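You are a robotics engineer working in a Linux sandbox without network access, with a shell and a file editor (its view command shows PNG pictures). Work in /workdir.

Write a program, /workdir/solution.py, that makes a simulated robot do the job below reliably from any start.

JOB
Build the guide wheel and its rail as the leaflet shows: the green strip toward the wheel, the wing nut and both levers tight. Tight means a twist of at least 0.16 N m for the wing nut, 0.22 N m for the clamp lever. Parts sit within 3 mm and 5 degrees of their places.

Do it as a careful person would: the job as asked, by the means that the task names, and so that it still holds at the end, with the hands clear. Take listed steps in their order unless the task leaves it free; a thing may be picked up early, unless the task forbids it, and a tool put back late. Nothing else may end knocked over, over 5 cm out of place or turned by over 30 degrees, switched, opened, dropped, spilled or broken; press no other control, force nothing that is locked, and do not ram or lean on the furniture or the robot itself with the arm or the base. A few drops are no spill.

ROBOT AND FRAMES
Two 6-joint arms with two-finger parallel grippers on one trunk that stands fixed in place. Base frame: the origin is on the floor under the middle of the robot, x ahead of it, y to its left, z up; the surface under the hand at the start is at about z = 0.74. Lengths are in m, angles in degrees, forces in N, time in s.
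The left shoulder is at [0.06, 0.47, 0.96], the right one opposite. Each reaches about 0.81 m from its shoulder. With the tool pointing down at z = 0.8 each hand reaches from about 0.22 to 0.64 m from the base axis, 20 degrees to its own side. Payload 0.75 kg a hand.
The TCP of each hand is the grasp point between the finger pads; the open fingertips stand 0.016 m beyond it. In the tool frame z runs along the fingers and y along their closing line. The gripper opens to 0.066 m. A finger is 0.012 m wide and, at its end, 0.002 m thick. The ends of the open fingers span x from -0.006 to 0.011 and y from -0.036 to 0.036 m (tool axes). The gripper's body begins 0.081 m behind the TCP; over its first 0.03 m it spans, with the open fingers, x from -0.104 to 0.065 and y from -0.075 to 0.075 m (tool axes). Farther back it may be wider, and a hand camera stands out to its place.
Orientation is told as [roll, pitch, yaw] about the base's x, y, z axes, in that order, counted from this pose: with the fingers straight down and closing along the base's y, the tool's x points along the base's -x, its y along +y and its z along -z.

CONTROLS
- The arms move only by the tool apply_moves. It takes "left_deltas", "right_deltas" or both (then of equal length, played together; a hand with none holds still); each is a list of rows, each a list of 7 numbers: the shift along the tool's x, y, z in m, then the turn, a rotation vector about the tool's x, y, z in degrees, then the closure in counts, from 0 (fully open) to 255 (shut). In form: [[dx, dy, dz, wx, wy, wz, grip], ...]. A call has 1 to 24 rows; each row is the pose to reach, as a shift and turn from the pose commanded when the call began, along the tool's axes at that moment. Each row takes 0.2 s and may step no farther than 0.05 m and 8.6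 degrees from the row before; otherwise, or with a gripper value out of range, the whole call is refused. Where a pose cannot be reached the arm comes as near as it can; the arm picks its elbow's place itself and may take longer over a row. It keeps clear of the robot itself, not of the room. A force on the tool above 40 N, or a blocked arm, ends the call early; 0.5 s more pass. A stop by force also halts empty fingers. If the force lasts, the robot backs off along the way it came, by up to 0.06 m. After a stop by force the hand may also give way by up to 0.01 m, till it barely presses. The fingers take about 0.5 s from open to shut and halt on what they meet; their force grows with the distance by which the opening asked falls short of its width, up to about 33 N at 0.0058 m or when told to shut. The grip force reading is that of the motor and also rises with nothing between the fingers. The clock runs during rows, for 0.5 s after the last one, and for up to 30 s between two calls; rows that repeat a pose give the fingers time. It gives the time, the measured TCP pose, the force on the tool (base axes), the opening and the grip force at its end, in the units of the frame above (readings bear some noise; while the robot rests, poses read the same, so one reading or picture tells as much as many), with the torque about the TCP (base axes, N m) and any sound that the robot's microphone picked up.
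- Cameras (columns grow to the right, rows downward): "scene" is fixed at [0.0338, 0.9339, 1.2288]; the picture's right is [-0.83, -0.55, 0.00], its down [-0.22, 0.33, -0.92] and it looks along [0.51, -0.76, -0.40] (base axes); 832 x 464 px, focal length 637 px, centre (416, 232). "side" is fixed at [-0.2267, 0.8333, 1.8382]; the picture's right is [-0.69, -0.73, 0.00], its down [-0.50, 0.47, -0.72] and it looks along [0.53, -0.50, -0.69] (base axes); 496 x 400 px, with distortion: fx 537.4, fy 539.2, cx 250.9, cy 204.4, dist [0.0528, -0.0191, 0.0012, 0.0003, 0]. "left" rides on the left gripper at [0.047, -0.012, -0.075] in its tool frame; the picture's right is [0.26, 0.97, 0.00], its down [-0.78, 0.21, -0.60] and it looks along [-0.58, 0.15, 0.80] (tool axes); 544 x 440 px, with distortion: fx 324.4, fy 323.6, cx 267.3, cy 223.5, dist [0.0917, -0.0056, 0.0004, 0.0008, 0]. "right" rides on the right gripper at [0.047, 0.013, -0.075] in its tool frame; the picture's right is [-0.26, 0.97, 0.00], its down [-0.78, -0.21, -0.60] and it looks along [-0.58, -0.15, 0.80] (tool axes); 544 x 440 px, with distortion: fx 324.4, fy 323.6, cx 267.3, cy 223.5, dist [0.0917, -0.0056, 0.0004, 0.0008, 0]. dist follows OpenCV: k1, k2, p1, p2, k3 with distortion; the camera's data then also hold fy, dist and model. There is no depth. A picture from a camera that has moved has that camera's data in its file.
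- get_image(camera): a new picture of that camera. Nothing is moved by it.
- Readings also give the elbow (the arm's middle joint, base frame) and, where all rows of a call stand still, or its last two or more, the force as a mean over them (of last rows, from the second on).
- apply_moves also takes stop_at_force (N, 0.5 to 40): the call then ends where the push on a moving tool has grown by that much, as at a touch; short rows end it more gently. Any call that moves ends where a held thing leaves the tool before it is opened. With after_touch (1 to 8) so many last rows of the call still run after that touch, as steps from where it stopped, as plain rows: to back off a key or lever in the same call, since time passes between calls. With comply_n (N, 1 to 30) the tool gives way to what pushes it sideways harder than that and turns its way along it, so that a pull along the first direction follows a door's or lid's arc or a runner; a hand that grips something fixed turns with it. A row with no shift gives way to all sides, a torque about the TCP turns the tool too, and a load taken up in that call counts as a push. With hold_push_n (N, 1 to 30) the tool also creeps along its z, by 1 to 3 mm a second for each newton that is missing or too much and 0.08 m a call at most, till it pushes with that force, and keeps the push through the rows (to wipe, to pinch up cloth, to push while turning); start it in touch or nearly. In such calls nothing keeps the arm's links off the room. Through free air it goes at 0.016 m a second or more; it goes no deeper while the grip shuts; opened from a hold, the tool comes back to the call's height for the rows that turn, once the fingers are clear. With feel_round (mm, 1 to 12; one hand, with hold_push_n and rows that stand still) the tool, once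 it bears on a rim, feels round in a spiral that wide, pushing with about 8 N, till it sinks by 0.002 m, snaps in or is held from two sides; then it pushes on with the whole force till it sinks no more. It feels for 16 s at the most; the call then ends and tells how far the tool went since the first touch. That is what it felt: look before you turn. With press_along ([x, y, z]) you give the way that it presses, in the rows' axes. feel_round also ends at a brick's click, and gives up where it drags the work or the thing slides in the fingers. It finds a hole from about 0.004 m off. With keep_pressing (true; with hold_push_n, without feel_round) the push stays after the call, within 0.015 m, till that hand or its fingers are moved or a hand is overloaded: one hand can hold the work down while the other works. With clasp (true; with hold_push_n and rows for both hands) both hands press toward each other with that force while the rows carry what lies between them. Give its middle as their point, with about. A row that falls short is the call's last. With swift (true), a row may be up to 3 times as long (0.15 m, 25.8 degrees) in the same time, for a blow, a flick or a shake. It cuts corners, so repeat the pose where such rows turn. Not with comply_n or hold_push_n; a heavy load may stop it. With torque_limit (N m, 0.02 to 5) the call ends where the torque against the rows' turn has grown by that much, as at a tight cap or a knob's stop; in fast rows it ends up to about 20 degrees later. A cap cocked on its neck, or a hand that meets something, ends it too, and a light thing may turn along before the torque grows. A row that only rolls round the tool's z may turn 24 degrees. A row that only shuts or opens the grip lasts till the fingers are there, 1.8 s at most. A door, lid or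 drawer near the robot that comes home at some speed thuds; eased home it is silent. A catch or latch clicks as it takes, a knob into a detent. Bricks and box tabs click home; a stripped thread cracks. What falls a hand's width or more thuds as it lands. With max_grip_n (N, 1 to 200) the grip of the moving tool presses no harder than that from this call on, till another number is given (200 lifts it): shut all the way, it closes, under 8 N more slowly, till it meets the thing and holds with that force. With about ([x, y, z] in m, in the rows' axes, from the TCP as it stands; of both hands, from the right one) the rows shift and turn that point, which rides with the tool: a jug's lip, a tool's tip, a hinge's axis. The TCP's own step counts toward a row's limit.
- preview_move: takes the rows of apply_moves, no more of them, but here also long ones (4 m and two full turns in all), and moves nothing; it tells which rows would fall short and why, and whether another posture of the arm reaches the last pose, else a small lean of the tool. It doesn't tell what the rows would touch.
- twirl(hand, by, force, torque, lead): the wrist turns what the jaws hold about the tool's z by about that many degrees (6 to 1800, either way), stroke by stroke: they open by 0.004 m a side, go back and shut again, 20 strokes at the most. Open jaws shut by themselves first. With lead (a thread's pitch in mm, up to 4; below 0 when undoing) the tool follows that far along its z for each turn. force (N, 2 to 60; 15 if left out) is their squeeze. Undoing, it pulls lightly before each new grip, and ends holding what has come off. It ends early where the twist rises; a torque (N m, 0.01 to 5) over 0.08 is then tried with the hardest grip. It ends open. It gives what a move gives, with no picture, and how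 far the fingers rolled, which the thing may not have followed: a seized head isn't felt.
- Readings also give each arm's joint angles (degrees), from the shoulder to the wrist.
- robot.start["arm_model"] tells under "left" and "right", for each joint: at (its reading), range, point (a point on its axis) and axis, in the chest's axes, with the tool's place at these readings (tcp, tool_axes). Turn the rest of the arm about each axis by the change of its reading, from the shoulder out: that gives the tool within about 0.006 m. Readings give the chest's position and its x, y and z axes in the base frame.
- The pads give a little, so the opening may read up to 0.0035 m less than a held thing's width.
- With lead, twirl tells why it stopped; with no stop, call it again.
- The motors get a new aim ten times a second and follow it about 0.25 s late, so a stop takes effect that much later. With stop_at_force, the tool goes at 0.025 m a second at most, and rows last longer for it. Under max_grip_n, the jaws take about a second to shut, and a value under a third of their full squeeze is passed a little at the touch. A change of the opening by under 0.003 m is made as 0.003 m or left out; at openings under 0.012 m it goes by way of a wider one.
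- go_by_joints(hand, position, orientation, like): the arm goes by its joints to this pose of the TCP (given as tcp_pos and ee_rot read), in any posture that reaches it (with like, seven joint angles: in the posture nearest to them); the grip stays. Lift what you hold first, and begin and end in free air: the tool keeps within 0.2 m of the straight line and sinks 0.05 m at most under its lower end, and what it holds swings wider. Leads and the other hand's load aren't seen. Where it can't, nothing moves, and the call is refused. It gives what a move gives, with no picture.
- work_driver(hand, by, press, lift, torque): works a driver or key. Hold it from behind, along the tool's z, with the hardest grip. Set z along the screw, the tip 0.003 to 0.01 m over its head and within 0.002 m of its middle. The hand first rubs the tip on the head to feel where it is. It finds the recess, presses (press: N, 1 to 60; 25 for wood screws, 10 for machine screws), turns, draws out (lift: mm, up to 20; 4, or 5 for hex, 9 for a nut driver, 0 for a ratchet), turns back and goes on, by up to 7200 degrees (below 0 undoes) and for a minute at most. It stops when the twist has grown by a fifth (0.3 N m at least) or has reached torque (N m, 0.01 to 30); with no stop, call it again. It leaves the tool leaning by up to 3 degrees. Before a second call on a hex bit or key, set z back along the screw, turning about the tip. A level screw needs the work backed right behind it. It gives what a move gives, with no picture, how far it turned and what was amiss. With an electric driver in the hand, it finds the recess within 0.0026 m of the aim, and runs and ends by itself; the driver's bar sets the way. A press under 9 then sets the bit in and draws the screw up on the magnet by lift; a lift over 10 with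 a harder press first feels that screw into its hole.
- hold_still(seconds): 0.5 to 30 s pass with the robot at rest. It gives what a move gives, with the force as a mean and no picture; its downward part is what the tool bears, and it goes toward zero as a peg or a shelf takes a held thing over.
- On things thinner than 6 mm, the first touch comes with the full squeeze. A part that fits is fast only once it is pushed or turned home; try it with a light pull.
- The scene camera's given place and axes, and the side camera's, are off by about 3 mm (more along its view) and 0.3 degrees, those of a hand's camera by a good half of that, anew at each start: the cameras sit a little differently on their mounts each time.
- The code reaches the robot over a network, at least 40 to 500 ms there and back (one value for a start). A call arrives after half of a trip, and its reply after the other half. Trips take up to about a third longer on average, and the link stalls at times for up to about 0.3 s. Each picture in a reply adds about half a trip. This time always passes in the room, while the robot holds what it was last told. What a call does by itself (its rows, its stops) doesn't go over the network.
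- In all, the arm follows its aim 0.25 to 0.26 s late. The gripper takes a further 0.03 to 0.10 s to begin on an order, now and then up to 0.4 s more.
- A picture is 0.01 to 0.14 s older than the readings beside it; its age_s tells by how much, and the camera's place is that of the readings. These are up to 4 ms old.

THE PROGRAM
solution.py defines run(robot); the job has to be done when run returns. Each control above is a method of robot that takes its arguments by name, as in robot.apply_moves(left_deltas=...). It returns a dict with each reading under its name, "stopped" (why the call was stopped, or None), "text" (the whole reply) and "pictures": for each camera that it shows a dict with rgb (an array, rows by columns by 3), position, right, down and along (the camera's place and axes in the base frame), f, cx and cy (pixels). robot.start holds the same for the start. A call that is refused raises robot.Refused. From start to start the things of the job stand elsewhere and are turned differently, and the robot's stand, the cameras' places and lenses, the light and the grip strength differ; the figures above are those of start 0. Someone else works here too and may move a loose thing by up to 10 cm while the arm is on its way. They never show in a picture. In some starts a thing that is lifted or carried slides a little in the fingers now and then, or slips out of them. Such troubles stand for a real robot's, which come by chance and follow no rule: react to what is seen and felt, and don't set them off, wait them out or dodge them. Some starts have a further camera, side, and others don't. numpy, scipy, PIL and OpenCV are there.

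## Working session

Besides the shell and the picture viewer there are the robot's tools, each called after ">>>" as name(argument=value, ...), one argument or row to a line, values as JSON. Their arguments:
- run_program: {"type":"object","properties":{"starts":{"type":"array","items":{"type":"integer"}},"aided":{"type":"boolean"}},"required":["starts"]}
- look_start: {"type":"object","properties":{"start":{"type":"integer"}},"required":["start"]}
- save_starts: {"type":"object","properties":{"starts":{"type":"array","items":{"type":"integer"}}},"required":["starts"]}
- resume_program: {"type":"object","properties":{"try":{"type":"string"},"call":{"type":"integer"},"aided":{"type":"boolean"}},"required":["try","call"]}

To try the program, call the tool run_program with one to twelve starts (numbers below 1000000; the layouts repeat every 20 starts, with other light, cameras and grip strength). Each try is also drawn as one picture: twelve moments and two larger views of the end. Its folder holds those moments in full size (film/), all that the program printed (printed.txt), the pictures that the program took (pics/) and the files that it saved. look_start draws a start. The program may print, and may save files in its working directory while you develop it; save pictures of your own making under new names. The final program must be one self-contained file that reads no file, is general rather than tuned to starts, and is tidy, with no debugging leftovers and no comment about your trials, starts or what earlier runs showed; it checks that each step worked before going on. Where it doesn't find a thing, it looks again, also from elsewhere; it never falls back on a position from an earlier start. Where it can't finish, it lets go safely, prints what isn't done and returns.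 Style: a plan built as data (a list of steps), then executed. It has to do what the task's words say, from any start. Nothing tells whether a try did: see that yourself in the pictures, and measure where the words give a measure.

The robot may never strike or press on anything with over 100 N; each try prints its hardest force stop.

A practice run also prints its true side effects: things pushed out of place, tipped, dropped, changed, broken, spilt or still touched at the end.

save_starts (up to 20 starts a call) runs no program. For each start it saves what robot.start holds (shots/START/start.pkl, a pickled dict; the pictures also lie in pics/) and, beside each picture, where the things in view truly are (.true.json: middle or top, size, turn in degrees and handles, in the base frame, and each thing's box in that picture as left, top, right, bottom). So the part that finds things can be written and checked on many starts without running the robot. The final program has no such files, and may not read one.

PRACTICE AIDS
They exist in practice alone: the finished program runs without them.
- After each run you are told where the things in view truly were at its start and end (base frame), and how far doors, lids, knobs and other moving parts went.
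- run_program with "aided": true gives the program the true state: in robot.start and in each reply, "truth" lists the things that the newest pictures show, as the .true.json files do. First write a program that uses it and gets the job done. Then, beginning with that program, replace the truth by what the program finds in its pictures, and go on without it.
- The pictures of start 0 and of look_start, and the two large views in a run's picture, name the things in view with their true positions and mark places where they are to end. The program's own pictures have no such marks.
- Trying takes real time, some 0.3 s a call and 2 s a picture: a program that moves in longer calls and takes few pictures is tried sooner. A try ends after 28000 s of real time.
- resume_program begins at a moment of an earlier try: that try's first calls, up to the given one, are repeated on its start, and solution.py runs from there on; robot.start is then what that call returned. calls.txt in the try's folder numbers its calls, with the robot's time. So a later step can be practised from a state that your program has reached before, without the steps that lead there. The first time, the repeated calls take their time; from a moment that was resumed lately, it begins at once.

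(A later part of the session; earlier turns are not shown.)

```bash
cd /workdir; cat src/j_handling.py src/k_rail.py
```

```text
from i_survey import *  # DEV


# ---------------------------------------------------------------- taking, laying and threading parts

STRIDE = 12 * MM
PRESS = 8 * MM
HOME = 2.5 * MM
MIDDLE = np.zeros(3)
# The strip in front of the plate, which both hands reach.
FRONT = [Prism(rectangle(-200, -70, -260, 260), 0, 1)]
TRIES = np.array([[0, 0, 0], [0, 0, 0], [1, 1, 0], [-1, -1, 0], [1, -1, 0], [-1, 1, 0], [0, 0, 0]]) * 1.3 * MM
SLIDES = [pose(PAD + UP * out * MM, ry(swing * DEG)) @ pose(-PAD) for out in (0, 5) for swing in (0, -9, 9, -18, 18)]
SWINGS = [pose(PAD, ry(way * swing * DEG)) @ pose(-PAD) for swing in range(27, 120, 9) for way in (1, -1)]


class Handler(Surveyor):
    """Takes parts up, lays them down and threads them on posts."""

    def check_lying(self, arm, thing):
        """Makes sure of a loose part's pose from close by."""
        shot = self.look(arm)
        fit = self.fit_lying(shot, thing, thing.pose, 4.5, [4, 4, 1.5], 10)
        self.note_fit("lying", shot, thing, thing.pose, fit)  # DEV
        if fit.score < 0.3:
            raise Trouble(f"the {thing.kind} is not where it was")
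        thing.pose = fit.pose

    def check_hold(self, arm):
        """Makes sure of how a part sits in the fingers, in which it may have slid."""
        shot, thing = self.look(arm), arm.thing
        if not arm.holding:
            raise Trouble(f"the {thing.kind} has slipped out")
        axes = carried(put(arm.tool @ arm.held, MIDDLE) - put(arm.tool, PAD)) @ np.kron(np.eye(2), arm.tool[:3, :3])
        doubt = axes @ spread([1.5, 3, 1.5], [2, 0.7, 2]) @ axes.T
        fits = [self.fit(shot, thing, arm.tool @ slide @ arm.held, doubt, 6) for slide in SLIDES]
        if max(fit.score for fit in fits) < 0.42:
            turns = [pose(PAD, rot(arm.tool[2, :3] * turn * DEG)) @ pose(-PAD) for turn in range(-33, 34, 6)]
            fits += [self.fit(shot, thing, arm.tool @ slide @ arm.held, doubt, 6) for slide in SWINGS + turns]
        fit = max(fits, key=lambda fit: fit.support * (1.12 if fit is fits[0] else 1))
        self.note_fit("hold", shot, arm.thing, arm.tool @ arm.held, fit, fits)  # DEV
        if fit.score < 0.28:
            raise Trouble(f"the {thing.kind} is not seen well in the fingers")
        arm.held = inv(arm.tool) @ fit.pose
        slide = arm.held @ arm.grasp.hold
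        allowed = (16 if arm.grasp.family else 36) * DEG
        if np.linalg.norm(rotvec(slide[:3, :3])) > allowed or np.linalg.norm(put(slide, PAD) - PAD) > 9 * MM:
            raise Trouble(f"the {thing.kind} has slid too far in the fingers")

    def check_post(self, arm, thing, place, heights):
        """Looks for a part on its post near some heights over its seat, and returns how far it is from being seated."""
        shot = self.look(arm)
        turns = np.arange(0, {"nut": 180, "lever": 360}.get(thing.kind, 1), 30) * DEG
        guesses = [pose(self.room.over(place.post, place.seat + height), rz(yaw_of(thing.pose) + turn))
                   for height in heights for turn in turns]
        doubt = spread([3, 3, 20], [3, 3, 3]) if thing.kind == "tyre" else spread([0.3, 0.3, 20], [1, 1, 3])
        fits = [self.fit(shot, thing, guess, doubt, 8) for guess in guesses]
        fit = max(fits, key=lambda fit: fit.support)
        self.note_fit("post", shot, thing, guesses[0], fit, fits)  # DEV
        if fit.score < 0.26:
            raise Trouble(f"the {thing.kind} is not seen on its post")
        off = fit.pose[:3, 3] - self.room.over(place.post, place.seat)
        if thing.kind == "tyre":
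            thing.pose = fit.pose
            return max(abs(off[2]) + 0.035 * tilt_of(fit.pose), 0.8 * np.hypot(*off[:2]))
        thing.pose = pose(self.room.over(place.post, place.seat + off[2]), rz(yaw_of(fit.pose)))
        return abs(off[2])

    def come_to(self, arm, thing, grasp):
        """Sets the open fingers round a part."""
        self.check_lying(arm, thing)
        arm.grasp = grasp
        arm.jaws(grasp.opening)
        arm.creep(approach(thing.pose @ grasp.hold)[1], PAD, 15 * MM)
        self.check_lying(arm, thing)
        tool = thing.pose @ grasp.hold
        arm.creep(raised(tool, 7 * MM), PAD)
        if not arm.settle(tool, PAD, 2.7 * MM):
            raise Trouble(f"the fingers do not get round the {thing.kind}")

    def shut(self, arm, thing):
        arm.jaws(0)
        if not -4.5 * MM < arm.opening - arm.grasp.width < 3.5 * MM:
            raise Trouble(f"the fingers do not hold the {thing.kind} as they should")
        arm.thing, arm.held = thing, inv(arm.tool) @ thing.pose
        arm.held[1, 3] -= put(arm.held @ arm.grasp.hold, PAD)[1]

    def lift(self, arm):
        """Lifts a held part straight up till it is clear of the bench and of any post that it is on."""
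        T = arm.tool @ arm.held
        to_tips = put(self.room.plate, list(POSTS.values())) - T[:3, 3]
        rise = max([self.room.plate[2, 3] + LIFT - put(T, arm.thing.skin)[:, 2].min(),
                    *(z + HOVER for x, y, z in to_tips if np.hypot(x, y) < 0.01)])
        if rise > 3 * MM:
            arm.slide(raised(arm.tool, rise), 8 * MM)

    def take(self, thing, move):
        arm, grasp = move.arm, move.grasp
        for T in [thing.pose] if move.goal is None else [move.goal, thing.pose]:
            self.glance(arm, put(T @ inv(thing.pose), thing.middle))
        self.in_work, self.bound_for, self.room.fresh = thing, None, False
        self.call_up(arm, approach(thing.pose @ grasp.hold)[0])
        self.come_to(arm, thing, grasp)
        self.shut(arm, thing)
        arm.load = WEIGHTS.get(thing.kind, 0)
        self.lift(arm)
        self.check_hold(arm)

    def release(self, arm):
        """Eases off, lets go and backs away."""
        arm.load, tool = 0, arm.tool
        arm.relax()
        if arm.thing:
            arm.thing.pose = tool @ arm.held
        arm.jaws(arm.grasp.loose)
        arm.thing = arm.grasp = None
        arm.play(through([tool, *approach(tool)[1::-1]], 10 * MM))
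        arm.jaws(JAW)

    def has_room(self, arm, tool):
        return self.room.clearance(hand_skin(arm.side, arm.opening), tool, Solids(self.room.contents(arm.thing)), 0) > -4 * MM

    def lay(self, arm, goal):
        thing, self.bound_for = arm.thing, None
        self.carry(arm, raised(goal, LIFT) @ arm.grasp.hold)
        with contextlib.suppress(Trouble):
            self.check_hold(arm)
        tool = goal @ inv(arm.held)
        if follow(arm, approach(tool)) == np.inf or not self.has_room(arm, tool):
            tool = goal @ arm.grasp.hold
        lowest = min(put(tool @ arm.held, thing.skin)[:, 2].min(), put(tool, FINGER_SKIN)[:, 2].min() - 2 * MM)
        tool = raised(tool, self.room.plate[2, 3] - lowest)
        arm.creep(raised(tool, 8 * MM), PAD, 8 * MM)
        arm.slide(raised(tool, -1 * MM), 3 * MM)
        self.release(arm)
        thing.pose = moved(goal, (thing.middle - put(goal @ inv(thing.pose), thing.middle)) * [1, 1, 0])
        self.check_lying(arm, thing)

    def shift(self, thing, move):
        self.take(thing, move)
        self.lay(move.arm, move.goal)

    def in_front(self, T, thing):
        return Solids([(FRONT, self.room.plate)]).gap(put(T, thing.skin)) < 0.01

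    def lay_aside(self, thing, onward=None):
        """Moves a part to a side of the bench, if it can be so that it goes on easily from there."""
        planner = Planner(self.room, self.arms, thing)
        spots = [T for T in planner.spots()
                 if not self.in_front(T, thing) and np.linalg.norm(T[:3, 3] - thing.pose[:3, 3]) > 0.1]
        move = onward and planner.staging(spots, onward)[1] or planner.staging(spots)[1]
        if not move:
            raise Trouble(f"the {thing.kind} cannot be laid aside")
        self.shift(thing, move)

    def clear_way(self, *places):
        """Lays aside the loose parts that those in the places would shut in, or that are in the rail's way."""
        for thing in self.room.loose():
            own = [place for place in PLACES if place.kind == thing.kind and not self.room.at(place)]
            ahead = [(SHAPES[place.kind], self.room.seated(place))
                     for place in places if PLACES.index(place) < PLACES.index(own[0])]
            points = put(thing.pose, thing.skin)
            if not ahead or Solids(ahead).gap(points, enough=0.35) >= 0.35:
                continue
            now, later = (Planner(self.room, self.arms, thing, self.room.loose(), solids) for solids in ((), ahead))
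            covered = min(Solids(ahead).gap(points + UP * rise) for rise in (0, LIFT / 2, LIFT)) < 8 * MM
            in_way = RAIL in places and thing.kind == "lever" and self.in_front(thing.pose, thing)
            if covered or in_way or later.takings().min() > now.takings().min() + 3:
                place = min(own, key=lambda place: np.linalg.norm(self.room.seated(place)[:3, 3] - thing.middle))
                self.lay_aside(thing, lambda T: later.onward(T, place))

    def make_room(self, things, plan):
        """Lays aside a neighbour without which there would be a plan for one of the things."""
        for thing, other in itertools.product(things, self.room.loose()):
            near = self.in_front(other.pose, other) or np.linalg.norm(other.middle - thing.middle) < 0.25
            if other is not thing and near and plan(Planner(self.room, self.arms, thing, [other])):
                return self.lay_aside(other)
        raise Trouble(f"there is no way to move the {things[0].kind}")

    def fetch(self, place):
        """Takes a part up so that it can go on its post, laying it down on the way where need be."""
        for _ in range(4):
            if not (things := self.room.loose(place.kind)):
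                raise Trouble(f"no {place.kind} is found")
            plans = [(*Planner(self.room, self.arms, thing).next_move(place), thing) for thing in things]
            cost, move, thing = min(plans, key=lambda plan: plan[0])
            self.note_plan(place, cost, move)  # DEV
            if move is None:
                self.make_room(things, lambda planner: planner.next_move(place)[1])
            elif move.goal is None:
                self.take(thing, move)
                return move.arm
            else:
                self.shift(thing, move)
        raise Trouble(f"the {place.kind} cannot be taken so that it fits")

    def heights(self, holes, seated):
        """How far a held part is over its seated pose. holes tells for each hand the point that it answers for."""
        return {arm: (put(arm.tool @ arm.held, hole) - put(seated, hole))[2] for arm, hole in holes.items()}

    def bring(self, holes, goal, count=2):
        self.rig.play({arm: arm.line(goal @ inv(arm.held), count=count) for arm in holes})

    def check_holds(self, holes):
        for arm in holes:
            self.check_hold(arm)

    def sink(self, holes, seated, height, enough):
        """Lowers a held part toward a height, and feels round for the hole wherever it stays higher than enough."""
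        self.bring(holes, raised(seated, height), 3)
        for arm in holes:
            if self.heights(holes, seated)[arm] > enough:
                arm.feel_round()
        return max(self.heights(holes, seated).values()) <= enough

    def enter(self, holes, seated, tip):
        """Gets a part that is held over its posts onto their tips."""
        for aside in TRIES:
            self.check_holds(holes)
            if not all(self.has_room(arm, raised(seated, tip - 5 * MM) @ inv(arm.held)) for arm in holes):
                raise Trouble("the hand has no room with the part as it is held")
            for above in (14 * MM, 8 * MM, 3 * MM):
                goal = moved(seated, aside + UP * (tip + above))
                self.bring(holes, goal)
                for arm, hole in holes.items():
                    arm.allow_for(goal @ inv(arm.held), put(arm.held, hole))
            if self.sink(holes, moved(seated, aside), tip - PRESS, tip - 2.2 * MM):
                return
            self.bring(holes, raised(seated, tip + HOVER), 8)
        raise Trouble("a part does not go onto its post")

    def lower(self, holes, seated):
        """Takes a part down its posts to its seat."""
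        setbacks = 0
        while (height := max(self.heights(holes, seated).values())) > HOME:
            if not self.sink(holes, seated, max(height - STRIDE, -5 * MM), max(height - 6 * MM, HOME)):
                setbacks += 1
                if setbacks > 4:
                    raise Trouble("a part does not go down its post")
                self.bring(holes, raised(seated, max(self.heights(holes, seated).values()) + 4 * MM))
                self.check_holds(holes)

    def offer(self, arm, place):
        """Carries a part over its post; returns its seated pose and the height of the post's tip over that."""
        planner, tip = Planner(self.room, self.arms, arm.thing), POSTS[place.post][2] - place.seat
        for grasp in (arm.grasp._replace(hold=inv(arm.held)), arm.grasp):
            if (seated := planner.fitting(arm, place, grasp)[1]) is not None:
                self.bound_for = place
                self.carry(arm, raised(seated, tip + HOVER) @ grasp.hold)
                return seated, tip
        raise Trouble(f"the {place.kind} cannot be brought to its post")

    def thread(self, place):
        """Puts a part on its post and sees that it sits on its seat."""
        if self.room.at(place):
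            return
        arm = self.fetch(place)
        thing = arm.thing
        seated, tip = self.offer(arm, place)
        self.enter({arm: MIDDLE}, seated, tip)
        self.lower({arm: MIDDLE}, seated)
        self.release(arm)
        if self.check_post(arm, thing, place, [0]) > HOME:
            raise Trouble(f"the {thing.kind} does not sit on its seat")
        thing.place = place
from j_handling import *  # DEV


# ---------------------------------------------------------------- the rail

RAIL_TIP = POSTS[RAIL.post][2] - RAIL.seat
RAIL_READY = pose([-0.135, 0, 0], ACROSS)


def end_grasp(arm, lean):
    """A pinch near the arm's own end of the rail, with the fingers leaning toward its middle."""
    hold = pose([arm.sign * 133 * MM, 4.3 * MM, 0]) @ pinch(13.5, 90 + 90 * arm.sign, lean)
    return Grasp(hold, 35 * MM, 56 * MM, 45 * MM, ((lean - 25) / 15) ** 2, "end")


def entry(roll):
    """The height over its seat that the rail gets down to while it is rolled."""
    return max(RAIL_TIP - 2.5 * MM - (9.2 * np.cos(roll) - 8.2) * MM / (np.sin(roll) + 1e-9), 0)


class RailFitter(Handler):
    """Lays the rail ready in front of the wheel, and lifts it onto the studs with both hands."""

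    def rail_way(self, lying, goal):
        """The rail's poses from where it lies, over the wheel, to above the studs."""
        over = [pose(put(self.room.plate, [x, 0, 0.165]), goal[:3, :3]) for x in (-0.06, 0.06)]
        return through([raised(lying, LIFT), raised(lying, 0.14), *over, raised(goal, RAIL_TIP + HOVER)], 12 * MM)

    def rail_plan(self, planner, lying):
        """Grasps and goal: where the studs are far off, the rail is rolled toward the robot as far as need be."""
        for roll in np.arange(0, 27, 1.5) * DEG:
            goal = self.room.seated(RAIL) @ pose(R=rx(-roll))
            way = np.array([lying, *self.rail_way(lying, goal), raised(goal, entry(roll))])
            grasps = {arm: cheapest([(grasp.cost + follow(arm, way @ grasp.hold), grasp)
                                     for grasp in (end_grasp(arm, lean) for lean in range(20, 56, 5))],
                                    lambda grasp: planner.crowding(arm, approach(lying @ grasp.hold), grasp.opening,
                                                                   planner.solids))[1]
                      for arm in self.arms.values()}
            if all(grasps.values()):
                return grasps, goal
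        return None

    def rail_move(self, planner):
        """A move that lays the rail where both hands can take it, with the green strip toward the robot."""
        for y in (0, -0.03, 0.03, -0.06, 0.06):
            goal = moved(self.room.plate @ RAIL_READY, [0, y, 0])
            if planner.solids.gap(put(goal, planner.thing.skin)) > 0.01 and self.rail_plan(planner, goal):
                if move := planner.staging([goal])[1]:
                    return move
        return None

    def ready_rail(self, rail):
        """Gets the rail to lie ready, and returns the plan for going on with both hands."""
        for _ in range(4):
            planner = Planner(self.room, self.arms, rail)
            off = np.abs(twist_to(self.room.plate @ RAIL_READY, rail.pose))
            if off[:3].max() < 12 * DEG and off[3:].max() < 0.07 and (plan := self.rail_plan(planner, rail.pose)):
                return plan
            if move := self.rail_move(planner):
                self.shift(rail, move)
            else:
                self.make_room([rail], self.rail_move)
        raise Trouble("the rail cannot be laid ready")

    def take_rail(self, rail, grasps):
        self.in_work, self.bound_for, seen = rail, None, {}
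        for arm in grasps:
            self.park(arm)
        for arm, grasp in grasps.items():
            self.travel(arm, approach(rail.pose @ grasp.hold)[0])
        for arm, grasp in grasps.items():
            self.come_to(arm, rail, grasp)
            seen[arm] = rail.pose
        for arm in grasps:
            rail.pose = seen[arm]
            self.shut(arm, rail)
            arm.load = WEIGHTS["rail"] / 2
        self.rig.play({arm: between(arm.tool, raised(arm.tool, LIFT), 0, 4) for arm in grasps})
        for arm in grasps:
            self.check_hold(arm)

    def check_holds(self, holes):
        """Two hands on the rail have to agree on where it is lengthwise."""
        super().check_holds(holes)
        poses = {arm: arm.tool @ arm.held for arm in holes}
        middle = np.mean([T[:3, 3] for T in poses.values()], 0)
        for arm, T in poses.items():
            arm.held = arm.held @ pose([put(inv(T), middle)[0], 0, 0])

    def seat_rail(self, goal, seated):
        """Gets the rail onto both studs and down them; a hand that cannot follow it down lets go."""
        holes = {arm: np.array([arm.sign * HOLE, 0, 0]) for arm in self.arms.values()}
        self.enter(holes, goal, RAIL_TIP)
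        level = np.array([raised(seated, RAIL_TIP - PRESS), seated])
        for arm in self.arms.values():
            if follow(arm, level @ arm.grasp.hold) == np.inf:
                self.release(arm)
                del holes[arm]
        if holes:
            self.bring(holes, level[0], 4)
            self.lower(holes, seated)
        for arm in holes:
            self.release(arm)

    def check_rail(self, rail, arms):
        """Sees that the ends of the rail lie on their sleeves."""
        seated = self.room.seated(RAIL)
        for arm in arms:
            fit = self.fit(self.look(arm), rail, seated, spread([3, 1, 0.3], [1, 1, 3]), 8)
            hole = [arm.sign * HOLE, 0, 0]
            if fit.score < 0.4 or np.abs(put(fit.pose, hole) - put(seated, hole)).max() > 5 * MM:
                raise Trouble("the rail does not lie on its sleeves")
        rail.pose = seated

    def fit_rail(self, place):
        if self.room.at(place):
            return
        if not self.room.loose("rail"):
            raise Trouble("the rail is not found")
        rail, = self.room.loose("rail")
        self.clear_way(RAIL)
        grasps, goal = self.ready_rail(rail)
        self.trail = np.array([rail.pose, *self.rail_way(rail.pose, goal)])
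        self.take_rail(rail, grasps)
        self.rig.play({arm: self.trail[1:] @ inv(arm.held) for arm in grasps})
        self.bound_for = place
        self.seat_rail(goal, self.room.seated(RAIL))
        self.check_rail(rail, grasps)
        rail.place = place

    def take_rail_back(self, arms):
        """Lays the rail down where it was taken, going back the way that it came."""
        now, self.bound_for = arms[0].tool @ arms[0].held, None
        way = through([now, *self.trail[nearest(self.trail, now)::-1]], 13 * MM)
        self.rig.play({arm: way @ inv(arm.held) for arm in arms})
        for arm in arms:
            self.release(arm)
```

```bash
cd /workdir; cat src/e_parts.py src/f_room.py src/i_survey.py; cat dev/xr.py dev/stub.py
```

```text
from d_calibration import *  # DEV


# ---------------------------------------------------------------- the parts

FACE, SILHOUETTE = "rim crease bore", "rim foot sides"
SEAM = {"foot": ANY}
WING = [[10, 4.4], [23.6, 10.4], [23.6, 22.8], [21.1, 24.8], [4, 16.9]]
HOLE = 0.115

# Each frame stands in the middle of the part's underside, as it is fitted.
SHAPES = {
    "bush": [Prism(circle(15.85), 0, 14.2, {"crease bore": RED, "rim": (0.6, 0, -0.6), "foot sides": (0, 0, -1)}, 6.45, 1)],
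    "disc": [Prism(circle(79.8), 0, 3.5, {"rim crease": ANY}, 6.3, 0.5),
             Prism(circle(33.8), 3.5, 6, {"rim": ANY}, 6.3),
             Prism(circle(16), 6, 50, {"rim crease sides": ANY, "bore": RED}, 6.3, 1, 0)],
    "tyre": [Prism(circle(53.8), 3, 32.7, {SILHOUETTE: (0.7, 0, -0.7), "crease": ANY}, 39),
             Prism(circle(50.8), 0, 35.7, {"rim crease foot": ANY}, 38), Prism(circle(42), 0, 35.7, {"bore": ANY}, 36, 2, 55)],
    "hub": [Prism(circle(35.2), 0, 20, {"foot sides": RED}, 16.4, 1),
            Prism(circle(44.2), 20, 24, {"rim crease": RED}, 16.4, 0.7),
            Prism(circle(25.9), 24, 37.2, {FACE: RED}, 16.4, 0.7)],
    "bearing": [Prism(circle(15.7), 0, 15.9, {FACE: RED}, 6.4, 0.8),
                Prism(circle(13.4), 16.1, 16.2, {FACE: (-1, 0, 0)}, 8.9)],
    "spacer": [Prism(circle(11.9), 0, 11.9, {"crease bore": (1.5, 0, 0), SILHOUETTE: (0, -0.6, -0.6)}, 6.3, 0.7)],
    "nut": [Prism(circle(12), 0, 15.4, {SILHOUETTE: SCARLET, "crease bore": RED}, 4.1, 0.7),
            *[Prism(WING, -3, 3, {SILHOUETTE: SCARLET}, 0, 1, at=pose(R=rz(a) @ rx(np.pi / 2))) for a in (0, np.pi)]],
    "sleeve": [Prism(circle(16.35), 0, 42, {"bore": RED, "rim crease foot sides": ANY}, 4.6, 0.8)],
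    "rail": [Prism(rectangle(-149.8, 149.8, -13.2, 12.8), 0, 15.8, {"rim crease": RED}, 0, 0.7),
             Prism([[-149.8, 12.8], [149.8, 12.8], [134.3, 21.8], [-134.3, 21.8]], 0, 15.4, {SILHOUETTE: (0, 0.8, -1)}),
             *[Prism(circle(5.6), 15.7, 15.8, {"bore": RED}, 4.6, at=pose([x, 0, 0])) for x in (HOLE, -HOLE)]],
    "lever": [Prism(circle(15.8), 0, 17, {SILHOUETTE: BLUE}, 4.2, 1.15), Prism(circle(15.85), 15.45, 15.55, SEAM),
              Prism(circle(14), 17, 39.9, {SILHOUETTE: BLUE}), Prism(circle(14.05), 39.9, 40, SEAM),
              Prism(circle(11), 39.9, 42.9, {SILHOUETTE: BLUE}),
              Prism([[6, -8.8], [61, -5.6], [61, 5.6], [6, 8.8]], 34.1, 42.9, {SILHOUETTE: BLUE}, 0, 1.5)],
}
REVERSIBLE = ("bush", "bearing", "spacer", "sleeve")
UPRIGHT, ON_SIDE, UPSIDE_DOWN = np.eye(3), rx(90 * DEG), rx(180 * DEG)
# The ways in which the parts can lie, the usual one first.
RESTS = {kind: [UPRIGHT, ON_SIDE] if kind in REVERSIBLE else [UPRIGHT] for kind in SHAPES}
RESTS["nut"] += [UPSIDE_DOWN, *(ON_SIDE @ rz(roll * DEG) for roll in (0, 22, -22))]
RESTS["lever"] = [rx(95 * DEG) @ rz(-7 * DEG), rx(-95 * DEG) @ rz(7 * DEG), UPRIGHT, UPSIDE_DOWN]
from e_parts import *  # DEV


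# ---------------------------------------------------------------- room for the hand

def block(x0, x1, y0, y1, z0, z1, spacing=14):
    """Points on the faces of a box that is given in mm."""
    axes = [np.linspace(a, b, int((b - a) / spacing) + 2) for a, b in ((x0, x1), (y0, y1), (z0, z1))]
    grid = np.stack(np.meshgrid(*axes), -1).reshape(-1, 3)
    return grid[((grid == grid.min(0)) | (grid == grid.max(0))).any(1)] * MM


def finger_section(depth):
    """A finger's least and greatest x and its thickness at depths behind its tip, all in mm."""
    return np.maximum(-1 - 0.36 * depth, -28), np.minimum(8.8 + 0.22 * depth, 25), np.minimum(1.8 + 0.46 * depth, 42)


def finger_distance(points, opening):
    """About how far points in tool axes lie outside the fingers; below zero inside them."""
    x, y, z = np.moveaxis(points / MM, -1, 0)
    y, depth = np.abs(y) - opening / MM / 2, 15.9 - z
    x0, x1, thickness = finger_section(depth)
    return np.max([x0 - x, x - x1, -y, y - thickness, -depth, depth - 96], 0) * MM


def finger_skin():
    """Points on one finger in tool axes, y counted from its inner face."""
    depth = np.r_[0, 3, 6:50:5, 56:96:10]
    x0, x1, thickness = finger_section(depth)
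    return np.vstack([np.c_[x0 + (x1 - x0) * across, thickness * out, 15.9 - depth]
                      for across, out in itertools.product(np.linspace(0, 1, 5), repeat=2) if {across, out} & {0, 1}]) * MM


FINGER_SKIN = finger_skin()
BODY = np.vstack([block(-26, 26, -72, 72, -100, -78), block(-28, 28, -38, 38, -230, -100),
                  block(-112, -28, -24, 24, -140, -92), block(26, 52, -24, 24, -100, -88)])
CAMERA_BOX = block(-10, 10, -10, 10, -20, 0, 10)
BODY_MARGIN = 4 * MM

POSTS = {"axle": np.array([0, 0, 128]) * MM, "left": np.array([105.1, 115.1, 81]) * MM,
         "right": np.array([105.1, -115.1, 81]) * MM}
FIXTURES = [*PLATE, Prism(circle(15, 12), 10, 24), Prism(circle(6, 12), 24, 109), Prism(circle(4.1, 12), 109, 128),
            *[Prism(circle(4.1, 12), 10, 81, at=pose(POSTS[side] * [1, 1, 0])) for side in HANDS]]
POST_CORES = np.vstack([tip - np.outer(np.arange(2, 70, 4) * MM, UP) for tip in POSTS.values()])
LEAFLET = [Prism([[-12, 0], [200, 0], [150, 280], [115, 280]], -240, 240, at=pose(R=rx(np.pi / 2)))]
STAND = [Prism(rectangle(-300, 205, -700, 700), 0, 835)]
BENCH_TOP = np.array([[-0.19, -0.68], [0.42, 0.68]])
Place = namedtuple("Place", "kind post seat")
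WHEEL = [Place(kind, "axle", seat * MM)
         for kind, seat in (("bush", 24), ("disc", 38), ("tyre", 41.3), ("hub", 57), ("bearing", 88), ("spacer", 104))]
NUT = Place("nut", "axle", 117 * MM)
SLEEVES = [Place("sleeve", side, 10 * MM) for side in HANDS]
RAIL = Place("rail", "left", 52 * MM)
LEVERS = [Place("lever", side, 68 * MM) for side in HANDS]
PLACES = [*WHEEL, NUT, *SLEEVES, RAIL, *LEVERS]
ACROSS = rz(np.pi / 2)
KIT = ["tyre", "disc", "rail", "hub", "lever", "lever", "nut", "bush", "sleeve", "sleeve", "bearing", "spacer"]


class Thing:
    """A part, where it was last seen, and the place that it has been fitted in."""

    def __init__(self, kind, T=None):
        self.kind, self.pose, self.place = kind, T, None
        self.shape = SHAPES[kind]
        self.skin = np.vstack([prism.skin(6 * MM) for prism in self.shape])
        self.centre = (self.skin.min(0) + self.skin.max(0)) / 2

    @property
    def middle(self):
        return put(self.pose, self.centre)

    def resting(self, R):
        """The pose in which the part, turned by R, lies on the plane z = 0 with its middle over the origin."""
        return pose([*-R[:2] @ self.centre, -(self.skin @ R[2]).min()], R)

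    def levelled(self, T):
        """Pose T, tilted about the part's middle into the nearest way of lying."""
        up = T[:3, :3] @ max((R[2] for R in RESTS[self.kind]), key=lambda up: up @ T[2, :3])
        return pose(put(T, self.centre), rot(np.cross(up, UP)) @ T[:3, :3]) @ pose(-self.centre)


@functools.lru_cache
def hand_skin(side, opening):
    """Points on a hand in tool axes, and the room that each should be given."""
    finger = FINGER_SKIN + [0, opening / 2, 0]
    points = np.vstack([finger, finger * [1, -1, 1], BODY, put(CAMERA_MOUNT[side], CAMERA_BOX)])
    return points, BODY_MARGIN * (np.arange(len(points)) >= 2 * len(finger))


class Solids:
    """Shapes at their poses, to be kept clear of."""

    def __init__(self, placed):
        self.prisms = [(prism, inv(T)) for shape, T in placed for prism in shape]
        hulls = [put(T, prism.hull) for shape, T in placed for prism in shape]
        self.boxes = np.array([[hull.min(0), hull.max(0)] for hull in hulls])[..., None]

    def gap(self, points, margins=0.0, enough=0.03):
        """The least distance of points, less their margins, as far as it is under enough."""
        margins, columns, least = margins + np.zeros(len(points)), points.T.copy(), enough
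        low, high = self.boxes[:, 0] - max(enough, 0) - BODY_MARGIN, self.boxes[:, 1] + max(enough, 0) + BODY_MARGIN
        for i in np.flatnonzero(((low[..., 0] < columns.max(1)) & (high[..., 0] > columns.min(1))).all(1)):
            near = np.flatnonzero(((columns > low[i]) & (columns < high[i])).all(0))
            if len(near):
                prism, into = self.prisms[i]
                least = min(least, (prism.distance(put(into, points[near])) - margins[near]).min())
        return least


class Room:
    """What stands on and round the bench."""

    def __init__(self, plate, leaflet):
        self.plate, self.leaflet = plate, leaflet
        self.things, self.missing = [], [Thing(kind) for kind in KIT]
        self.fresh = False

    def loose(self, kind=None):
        return [thing for thing in self.things if not thing.place and kind in (None, thing.kind)]

    def at(self, place):
        return next((thing for thing in self.things if thing.place == place), None)

    def lose(self, *things):
        self.things = [thing for thing in self.things if thing not in things]
        self.missing = sorted({*self.missing, *things}, key=lambda thing: KIT.index(thing.kind))

    def gain(self, thing):
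        self.missing.remove(thing)
        self.things.append(thing)

    def parts(self, *left_out):
        return [(thing.shape, thing.pose) for thing in self.things if thing not in left_out]

    def contents(self, *left_out):
        return [(FIXTURES, self.plate), (LEAFLET, self.leaflet), (STAND, np.eye(4)), *self.parts(*left_out)]

    def over(self, post, height):
        """The point on a post's axis at a height above the bench."""
        return put(self.plate, [*POSTS[post][:2], height])

    def seated(self, place):
        """The pose of a part in its place."""
        if place == RAIL:
            return self.plate @ pose([POSTS[place.post][0], 0, place.seat], ACROSS)
        return pose(self.over(place.post, place.seat))

    def on_bench(self, points, inset=0.0):
        local = put(inv(self.plate), points)[..., :2]
        return ((local > BENCH_TOP[0] + inset) & (local < BENCH_TOP[1] - inset)).all()

    def clearance(self, skin, tool, solids, enough):
        """A hand's distance from the solids and the bench."""
        points = put(tool, skin[0])
        return solids.gap(points, skin[1], min((points[:, 2] - skin[1]).min() - self.plate[2, 3], enough))
from h_cell import *  # DEV


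# ---------------------------------------------------------------- finding the parts

SIGHT_LINE = unit([-0.36, 0, 0.93])
HIGH = BENCH + 0.195
# Views of the plate: distance, and the hand's lean, turn and roll.
PLATE_VIEWS = [(0.38, 10, 0, 0), (0.34, 25, 55, 0), (0.34, 25, -55, 0), (0.33, 30, 0, 70), (0.33, 30, 0, -70),
               (0.34, 40, 0, 0), (0.3, 35, 30, -30), (0.3, 35, -30, 30)]
PATCHES = [(-0.2, 0.06), (-0.2, 0.22), (-0.2, 0.38), (-0.2, 0.52), (-0.06, 0.46), (-0.06, 0.3), (-0.06, 0.13),
           (0.12, 0.08), (0.12, 0.23), (0.12, 0.38), (0.12, 0.53)]
CELL = 3 * MM
FARTHEST = np.array([0.83, 0.7])

# How the parts look from above as they usually lie: the colours of their prisms, the height (mm) to look at, their turns.
Look = namedtuple("Look", "colours height turns", defaults=[[0]])
WHOLE = slice(None)
LOOKS = {"tyre": Look({"orange": WHOLE}, 32), "disc": Look({"pale": WHOLE}, 4),
         "rail": Look({"pale": slice(1), "green": slice(1, 2)}, 16, range(0, 360, 3)), "hub": Look({"pale": WHOLE}, 26),
         "lever": Look({"blue": WHOLE}, 18, range(0, 360, 10)), "nut": Look({"red": WHOLE}, 16, range(0, 180, 15)),
         "bush": Look({"bronze": WHOLE}, 14), "sleeve": Look({"pale": WHOLE}, 42), "bearing": Look({"grey": WHOLE}, 16),
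         "spacer": Look({"black": WHOLE}, 11)}
PLAIN, SURE, FAIR, LIKELY = 0.5, 0.37, 0.28, 0.15


def tumbled(thing, rest):
    """How a part looks that lies in an unusual way."""
    colours = {"grey" if colour == "pale" else colour: prisms for colour, prisms in LOOKS[thing.kind].colours.items()}
    turns = range(0, 180 if thing.kind in REVERSIBLE else 360, 10)
    return Look(colours, put(thing.resting(rest), thing.centre)[2] / MM, turns)


def chart(shots, grid, colours, known):
    """How far pictures agree on one of the colours at level points, where known solids do not account for it."""
    total, weights = np.zeros(grid.shape[:2], np.float32), np.full(grid.shape[:2], 1e-3, np.float32)
    coarse = cv2.resize(grid, (grid.shape[1] // 3, grid.shape[0] // 3))
    for shot in shots:
        taken = shot.hidden.copy()
        for shape, T in known:
            for prism in shape:
                cv2.fillConvexPoly(taken, cv2.convexHull(shot.project(put(T, prism.hull)).round().astype(np.int32)), 1)
        taken = cv2.dilate(taken, np.ones((5, 5), np.uint8))
        pixels = cv2.resize(shot.project(coarse).astype(np.float32), grid.shape[1::-1])
        colour, seen = shot.colours(pixels)
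        values = traits(colour, seen)
        shown = np.any([within(values, COLOURS[name]) for name in colours], 0)
        free = (cv2.remap(taken, pixels, None, cv2.INTER_NEAREST, borderValue=1) == 0) & np.isfinite(values[..., 2])
        weight = unit(shot.camera[:3, 3] - grid[free])[:, 2] ** 6
        total[free] += weight * shown[free]
        weights[free] += weight
    return total / weights


def stencil(shape, T):
    """Weights that compare the inside of a shape's outline, seen from above, with a band round it."""
    size = int(max(np.abs(put(T, prism.hull)[:, :2]).max() for prism in shape) / CELL) + 5
    points = np.mgrid[-size:size + 1, -size:size + 1, -1:0].reshape(3, -1).T * CELL
    inside = np.any([prism.hides(put(inv(T), points), put(inv(T), 10 * UP)) for prism in shape], 0)
    inside = inside.reshape(2 * size + 1, -1).astype(np.float32)
    band = cv2.dilate(inside, cv2.getStructuringElement(cv2.MORPH_ELLIPSE, (7, 7))) - inside
    return inside / inside.sum() - band / band.sum()


class Surveyor(Cell):
    """Calibrates the arms on the plate, and keeps track of the parts on the bench."""

    def face(self, arm, target, distance, lean, turn=0, roll=0, lowest=HIGH):
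        """Turns the camera to a point, with the hand leaning more than asked where reach or room call for that."""
        skin, solids, options = hand_skin(arm.side, JAW), Solids(self.room.contents()), []
        for more in range(0, 61, 5):
            R = leaning(bearing(arm, target) + turn * DEG, (lean + more) * DEG) @ rz(roll * DEG)
            T = pose(target - R @ (arm.mount[:3, 3] * [1, 0, 1] + distance * SIGHT_LINE), R)
            T = raised(T, max(lowest - T[2, 3], 0))
            options.append((follow(arm, [T]) + more / 3, T))
        T = cheapest(options, lambda T: 0 if self.room.clearance(skin, T, solids, PASSING) >= PASSING else np.inf)[1]
        if T is not None:
            self.call_up(arm, T)
        return T is not None

    def views(self, arm, targets, *view):
        return [self.look(arm) for target in targets if self.face(arm, target, *view)]

    def calibrate(self):
        for arm in self.arms.values():
            self.calibration.check_fingers(arm, self.rig.robot.start["pictures"][arm.side])
        for arm, view in itertools.product(self.arms.values(), PLATE_VIEWS):
< truncated lines 285-287 >
....calibration.plate
        for arm in self.arms.values():
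            if sum(by is arm and q is not None for by, q, _, _ in self.calibration.sightings) < 5:
                for shot in self.views(arm, [WORK_AREA], 0.42, 0):
                    self.begin(plate_guess(shot)[1])
                raise Trouble(f"the {arm.side} hand has not seen enough of the base plate")

    def fit(self, shot, thing, guess, doubt, search, start=None):
        others = [(FIXTURES, self.room.plate), *self.room.parts(thing)]
        return Fit(shot, thing.shape, guess, doubt, search, others, start)

    def fit_lying(self, shot, thing, guess, turn, shift, search):
        """Fits a loose part near a guess; it counts as lying level unless it matches far better when it leans."""
        def fit_round(T, doubt):
            fits = [self.fit(shot, thing, T, doubt, search)]
            if 0.17 < fits[0].score < 0.5:
                fits += [self.fit(shot, thing, moved(T, [*aside, 0]), doubt, search) for aside in circle(8 * MM, 5)]
            return max(fits, key=lambda fit: fit.support)

        level = fit_round(thing.levelled(guess), spread([0.3, 0.3, turn], shift))
        tilted = fit_round(guess, spread(turn, shift)) if level.score < 0.55 else level
        return tilted if tilted.support > 1.25 * level.support else level

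    def grid(self, height, around=None, radius=np.inf):
        """Points at a height over the bench and the plate, everywhere or round a point."""
        middle = np.zeros(2) if around is None else put(inv(self.room.plate), around)[:2]
        xs, ys = (np.arange(max(low, at - radius), min(high, at + radius), CELL) for low, high, at in zip(*BENCH_TOP, middle))
        points = np.dstack([*np.meshgrid(xs, ys, indexing="ij"), np.zeros((len(xs), len(ys)))])
        on_plate = PLATE[0].distance(points.reshape(-1, 3)).reshape(len(xs), -1, 1) <= 0
        return put(self.room.plate, points + UP * (height + PLATE[0].high * on_plate))

    def likely_poses(self, shots, thing, rest, look):
        """Merits and rough poses of the patches on the bench that are most like a part that lies in a certain way."""
        grid, merits = self.grid(look.height * MM), 0
        turned = [thing.resting(rz(turn * DEG) @ rest) for turn in look.turns]
        for colour, prisms in look.colours.items():
            evidence = chart(shots, grid, [colour], self.room.contents(thing)[0 if colour in ("pale", "grey") else 1:])
            merits += np.array([cv2.filter2D(evidence, -1, stencil(thing.shape[prisms], T), borderType=cv2.BORDER_CONSTANT)
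                                for T in turned]) / len(look.colours)
        merits *= (np.abs(grid[..., :2]) < FARTHEST).all(-1)
        for _ in range(3):
            k, i, j = np.unravel_index(merits.argmax(), merits.shape)
            if merits[k, i, j] > LIKELY:
                yield merits[k, i, j], pose(grid[i, j] - UP * look.height * MM, self.room.plate[:3, :3]) @ turned[k]
            merits[:, np.linalg.norm(grid - grid[i, j], axis=-1) < 0.03] = 0

    def confirm(self, shots, thing, guess):
        """How well a part's edges match the pictures that show it best, and its pose there."""
        def worth(shot):
            ray = shot.camera[:3, 3] - guess[:3, 3]
            return shot.colours(shot.project(put(guess, thing.skin))[None])[1].mean() ** 3 * ray[2] / (ray @ ray)

        fits = [self.fit_lying(shot, thing, guess, 6, [3, 3, 1], 4) for shot in sorted(shots, key=worth)[-2:]]
        best = max(fits, key=lambda fit: fit.support)
        return sum(fit.support for fit in fits) / max(sum(fit.count for fit in fits), 12), best.pose

    def seek(self, shots, thing, least):
        """The pose of a part in pictures, if it is there; other ways of lying are tried unless the usual one is plain."""
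        best = least, None
        for rest in RESTS[thing.kind]:
            usual = rest is RESTS[thing.kind][0]
            for merit, guess in self.likely_poses(shots, thing, rest, LOOKS[thing.kind] if usual else tumbled(thing, rest)):
                if np.sqrt(merit) > best[0]:
                    score, T = self.confirm(shots, thing, guess)
                    self.note_find(thing, merit, score, T)  # DEV
                    best = max(best, (np.sqrt(merit) * score, T), key=lambda pair: pair[0])
            if usual and best[0] > PLAIN:
                break
        return best[1]

    def find(self, shots, least=SURE):
        """Looks for the missing parts in pictures, and tells whether none is missing any more."""
        for thing in [thing for thing in self.room.missing if shots]:
            if (T := self.seek(shots, thing, least)) is not None:
                if thing.kind in REVERSIBLE and T[:3, 2] @ (self.nearest_arm(T[:3, 3]).shoulder - T[:3, 3]) < 0:
                    T = T @ pose(2 * thing.centre, ry(np.pi))
                thing.pose = T
                self.room.gain(thing)
        return not self.room.missing

    def survey(self):
        """Finds all loose parts anew, looking a second time from elsewhere if need be."""
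        self.room.lose(*self.room.loose())
        shots = []
        for offset, roll, least in (((0, 0), 0, SURE), ((0.06, 0.07), 30, FAIR)):
            for arm in self.arms.values():
                targets = put(self.room.plate, np.c_[np.add(PATCHES, offset), np.zeros(len(PATCHES))] * [1, arm.sign, 1])
                shots += self.views(arm, targets, 0.4, -10, 0, roll)
            if self.find(shots, least):
                break
        self.room.fresh = True

    def relocate(self, thing):
        """Looks for a part round where it was, and else all over the bench."""
        around = thing.middle * [1, 1, 0] + UP * BENCH
        self.room.lose(thing)
        targets = around + np.array([[-0.08, 0.05, 0], [-0.08, -0.05, 0], [0.04, 0, 0]])
        if not self.find(self.views(self.nearest_arm(around), targets, 0.36, -10)):
            self.survey()

    def glance(self, arm, point):
        """Makes sure that nothing lies round a point on the bench but what is known."""
        if not self.room.fresh:
            shots = self.views(arm, [point * [1, 1, 0] + UP * BENCH], 0.36, -10)
            strange = chart(shots, self.grid(15 * MM, point, 0.13), COLOURS, self.room.contents())
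            self.note_glance(shots, strange)  # DEV
            if cv2.blur(strange, (5, 5)).max() > 0.7:
                self.survey()
                raise Trouble("something has been moved")
"dev wrapper round the real classes"
from harness import *
import importlib,glob,os,json
TOP=sorted(os.path.basename(f)[:-3] for f in glob.glob('/workdir/src/?_*.py'))[-1]
M=importlib.import_module(TOP); globals().update({k:v for k,v in vars(M).items() if not k.startswith('__')})
from viz import draw,sheet,save
from xp import Counting,truth,layout,viewpoint,VIEWS
from xq import tguess
PICS=[]; LOG=[]; JOINTS=[0]
def log(*a): LOG.append(' '.join(map(str,a)))
def rep(arm,tag,goal=None):
    r=arm.rig.robot.last; h=arm.side; T=arm.tool; goal=arm.tool_at(arm.aim) if goal is None else goal
    log('%-10s'%tag,h[0],'n%d t%.0f'%(arm.rig.robot.n,r['clock']),'tcp',(T[:3,3]*1e3).round(1),'err',(twist_to(goal,T)[3:]*1e3).round(1),(twist_to(goal,T)[:3]/DEG).round(1),'F',r[h+'_force'],'T',r[h+'_torque'],'w',r[h+'_grip_width'],'STOP '+r['stopped'][:90] if r['stopped'] else '',*sounds(r))
_call=Rig.call
def call(self,control,**k):
    who=sys._getframe(1); names=[]
    while who and len(names)<12: names.append(who.f_code.co_name); who=who.f_back
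    tag=next((n for n in names if n not in('play','slide','send','creep','go','bring','order','call','move','leg','climb','glide')),'')
    r=_call(self,control,**k)
    if control=='go_by_joints':
        a=self.arms[k['hand']]; log('go',tag,a.side[0],'n%d'%self.robot.n,(a.q/DEG).round(),np.round(k['position'],3),'|F| %.0f'%np.linalg.norm(a.force),'STOP '+r['stopped'][:90] if r['stopped'] else '',*sounds(r))
    elif control=='apply_moves' and 'feel_round' not in k:
        for a in self.arms.values():
            if a.side+'_deltas' in k:
                rep(a,tag)
                if a.thing: LOG[-1]+=' part %s'%((a.tool@a.held)[:3,3]*1e3-[0,0,740]).round(1)
    elif control!='get_image' and sounds(r): log('SOUND',control,*sounds(r))
    return r
Rig.call=call
def sounds(r): return ['SOUND '+l[:100] for l in r['text'].split('\n') if 'sound' in l or 'heard' in l]
def note_fit(self,who,shot,thing,guess,fit,fits=()):
    tw=twist_to(guess,fit.pose); im=draw(shot,[(thing.shape,fit.pose)],1)
    cv2.putText(im,'%d %s %s %.2f/%d'%(len(PICS),who,thing.kind,fit.score,fit.count),(4,16),0,.6,(255,255,0),2); PICS.append(im)
    log('   see',len(PICS)-1,'s%d'%(len(SHOTS)-1),who,thing.kind,'%.2f/%d'%(fit.score,fit.count),(tw[:3]/DEG).round(1),(tw[3:]*1e3).round(1),'sd',(np.sqrt(np.diag(fit.covariance))[3:]*1e3).round(2),'at',(fit.pose[:3,3]*1e3).round(1),'yaw %.0f'%(yaw_of(fit.pose)/DEG),
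        *(['#%d of'%fits.index(fit),np.round([f.support for f in fits]).astype(int)] if len(fits)>1 and fit is not fits[0] else []))
Cell.note_fit=note_fit
_fit=Surveyor.fit
def fit_(self,shot,thing,guess,*a,**k):
    f=_fit(self,shot,thing,guess,*a,**k); who=sys._getframe(1).f_code.co_name
    if who.startswith('check_') and who not in('check_hold','check_post'): note_fit(self,who[6:],shot,thing,guess,f)
    return f
Surveyor.fit=fit_
Cell.note_find=lambda self,thing,m,s,T: log('   find',thing.kind,'%.2f*%.2f'%(m,s),(T[:3,3]*1e3).round(),'yaw %.0f tilt %.0f'%(yaw_of(T)/DEG,tilt_of(T)/DEG))
def note_glance(self,shots,strange):
    log('   glance s%d'%(len(SHOTS)-1),len(shots),'%.2f'%cv2.blur(strange,(5,5)).max())
Cell.note_glance=note_glance
Cell.note_plan=lambda self,p,c,m: log('PLAN',p.kind,p.post,'%.1f'%c,m and (m.arm.side,m.grasp.family,round(m.grasp.width*1e3),m.goal is not None and (m.goal[:3,3]*1e3).round()))
def note_trouble(self,step,t):
    import traceback
    log('TROUBLE n%d'%self.rig.robot.n,step.title,t,'<',*['%s:%d'%(f.name,f.lineno) for f in traceback.extract_tb(t.__traceback__)[::-1][:5]])
Cell.note_trouble=note_trouble
def dump(cols=5):
    open('log.txt','w').write('\n'.join(LOG)+'\n')
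    pickle.dump(PICS,open('pics.pkl','wb'))
def checkpoint(cell,name):
    rig=cell.rig; r=rig.robot; rig.call('hold_still',seconds=.5); rig.robot=None
    pickle.dump((r.n,cell),open(name+'.pkl','wb')); rig.robot=r; log('checkpoint',name,r.n)
def restore(robot,path,cls=None):
    n,cell=pickle.load(open('/workdir/runs/'+path+'.pkl','rb')); cell.rig.robot=Counting(robot,n)
    cell.__class__=Fitter; cell.__dict__.setdefault('bound_for',None)
    for t in cell.room.things+cell.room.missing: t.shape=SHAPES[t.kind]; t.skin=Thing(t.kind).skin
    return cell
def cheat(cell):
    for k,ts in truth(layout()).items():
        for t in ts:
            if k in SHAPES: cell.room.things.append(Thing(k,tguess(cell.calibration,t)))
SHOTS=[]
_look=Cell.look
def look(self,arm):
    sh=_look(self,arm); who=[sys._getframe(i).f_code.co_name for i in (1,2,3,4)]
    SHOTS.append(dict(n=self.rig.robot.n,who=who,side=arm.side,q=arm.q.copy(),opening=arm.opening,camera=sh.camera,tool=arm.tool,lens=(sh.focal,sh.centre,sh.lens),png=cv2.imencode('.png',sh.rgb)[1],
        thing=arm.thing and arm.thing.kind,work=self.in_work and self.in_work.kind,leaflet=self.room.leaflet,held=None if arm.held is None else arm.held.copy(),plate=self.room.plate.copy(),things=[(t.kind,t.pose.copy(),bool(t.place)) for t in self.room.things]))
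    return sh
Cell.look=look
def unshot(d):
    f,c,l=d['lens']; sh=Shot(dict(rgb=cv2.imdecode(d['png'],1),f=f[0],fy=f[1],cx=c[0],cy=c[1],dist=l),d['camera']); sh.hide_fingers(d['tool'],d['opening']); sh.d=d; return sh
def shots_of(run): return pickle.load(open('/workdir/runs/'+run+'/shots.pkl','rb'))
_dump=dump
def dump():
    open('log.txt','w').write('\n'.join(LOG)+'\n'); pickle.dump([cv2.imencode('.jpg',p)[1] for p in PICS],open('pics.pkl','wb')); pickle.dump(SHOTS,open('shots.pkl','wb'))

_feel=Arm.feel_round
def feel(self):
    b=self.tool@self.held; _call=self.rig.call; out=[]
    def call(c,**k):
        r=_call(c,**k)
        if 'feel_round' in k: out.append((r['stopped'],((self.tool@self.held)[:3,3]-b[:3,3])*1e3))
        return r
    self.rig.call=call
    try: _feel(self)
    finally: del self.rig.call
    log('FEEL',self.side,out[0][1].round(1),(out[0][0] or '')[30:90],'then',((self.tool@self.held)[:3,3]-b[:3,3])*1e3)
Arm.feel_round=feel

def note(self,arm,lever,crank,angle,outward,twist):
    LOG.pop(); az=bearing(arm,lever.pose[:3,3]); tip=put(arm.tool,fingertip(crank))
    log('crank n%d aim %4.0f at %4.0f r %.0f/%.0f lean %.0f d %.0f z %.1f twist %.2f'%(arm.rig.robot.n,wrap(angle-az)/DEG,wrap(np.arctan2(outward[1],outward[0])-az)/DEG,np.linalg.norm(outward)*1e3,crank.radius*1e3,crank.lean/DEG,crank.depth*1e3,(tip[2]-lever.pose[2,3]-HANDLE_HEIGHT)*1e3,twist),arm.force)
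Fitter.note=note
_cp=Calibration.check_plate
def cp(self,arm,shot,others=()):
    f=_cp(self,arm,shot,others); log('   plate',arm.side,'%.2f/%d'%(f.score,f.count),(self.plate[:3,3]*1e3).round(1),'%.2f'%(yaw_of(self.plate)/DEG)); return f
Calibration.check_plate=cp

class Enough(Exception): pass
def job(robot,resume=None,last=99,troubles=99,lenient=False):
    "whole plan with a checkpoint after each step; resume='RUN/sNN' goes on after that step"
    import traceback
    count=[0]
    def nt(self,step,t):
        note_trouble(self,step,t); count[0]+=1
        if count[0]>=troubles: raise Enough()
    Cell.note_trouble=nt
    if lenient:
        def soft(name,val):
            f=getattr(Fitter,name)
            def g(self,*a):
                try: return f(self,*a)
                except Trouble as t: log('LENIENT',t); return val(*a)
            setattr(Fitter,name,g)
        soft('check_post',lambda arm,thing,place,heights: heights[0]); soft('check_rail',lambda *a: None)
    try:
        cell=restore(robot,resume) if resume else Fitter(Counting(robot)); t0=time.time()
        for i,step in enumerate(PLAN):
            if resume and i<=int(resume[-2:]) or i>last: continue
            log('STEP',i,step.title,'cpu %.0f'%time.process_time())
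            if not cell.attempt(step): cell.attempt(PLAN[-1]); print('NOT DONE from',i,step.title); break
            checkpoint(cell,'s%02d'%i)
        else: print('done')
    except Enough: print('enough at step',i)
    except Exception: print(traceback.format_exc()[-900:]); log(traceback.format_exc())
    finally: dump()
def load(path):
    n,cell=pickle.load(open('/workdir/runs/'+path+'.pkl','rb')); cell.__class__=Fitter
    for t in cell.room.things+cell.room.missing: t.__dict__={**t.__dict__,**{k:v for k,v in Thing(t.kind).__dict__.items() if k not in('pose','place')}}
    return cell
def restore(robot,path):
    cell=load(path); cell.rig.robot=Counting(robot,pickle.load(open('/workdir/runs/'+path+'.pkl','rb'))[0]); return cell
import sys; sys.path.insert(0,'/workdir/dev')
from xr import *
def run(robot): job(robot,troubles=7)
```

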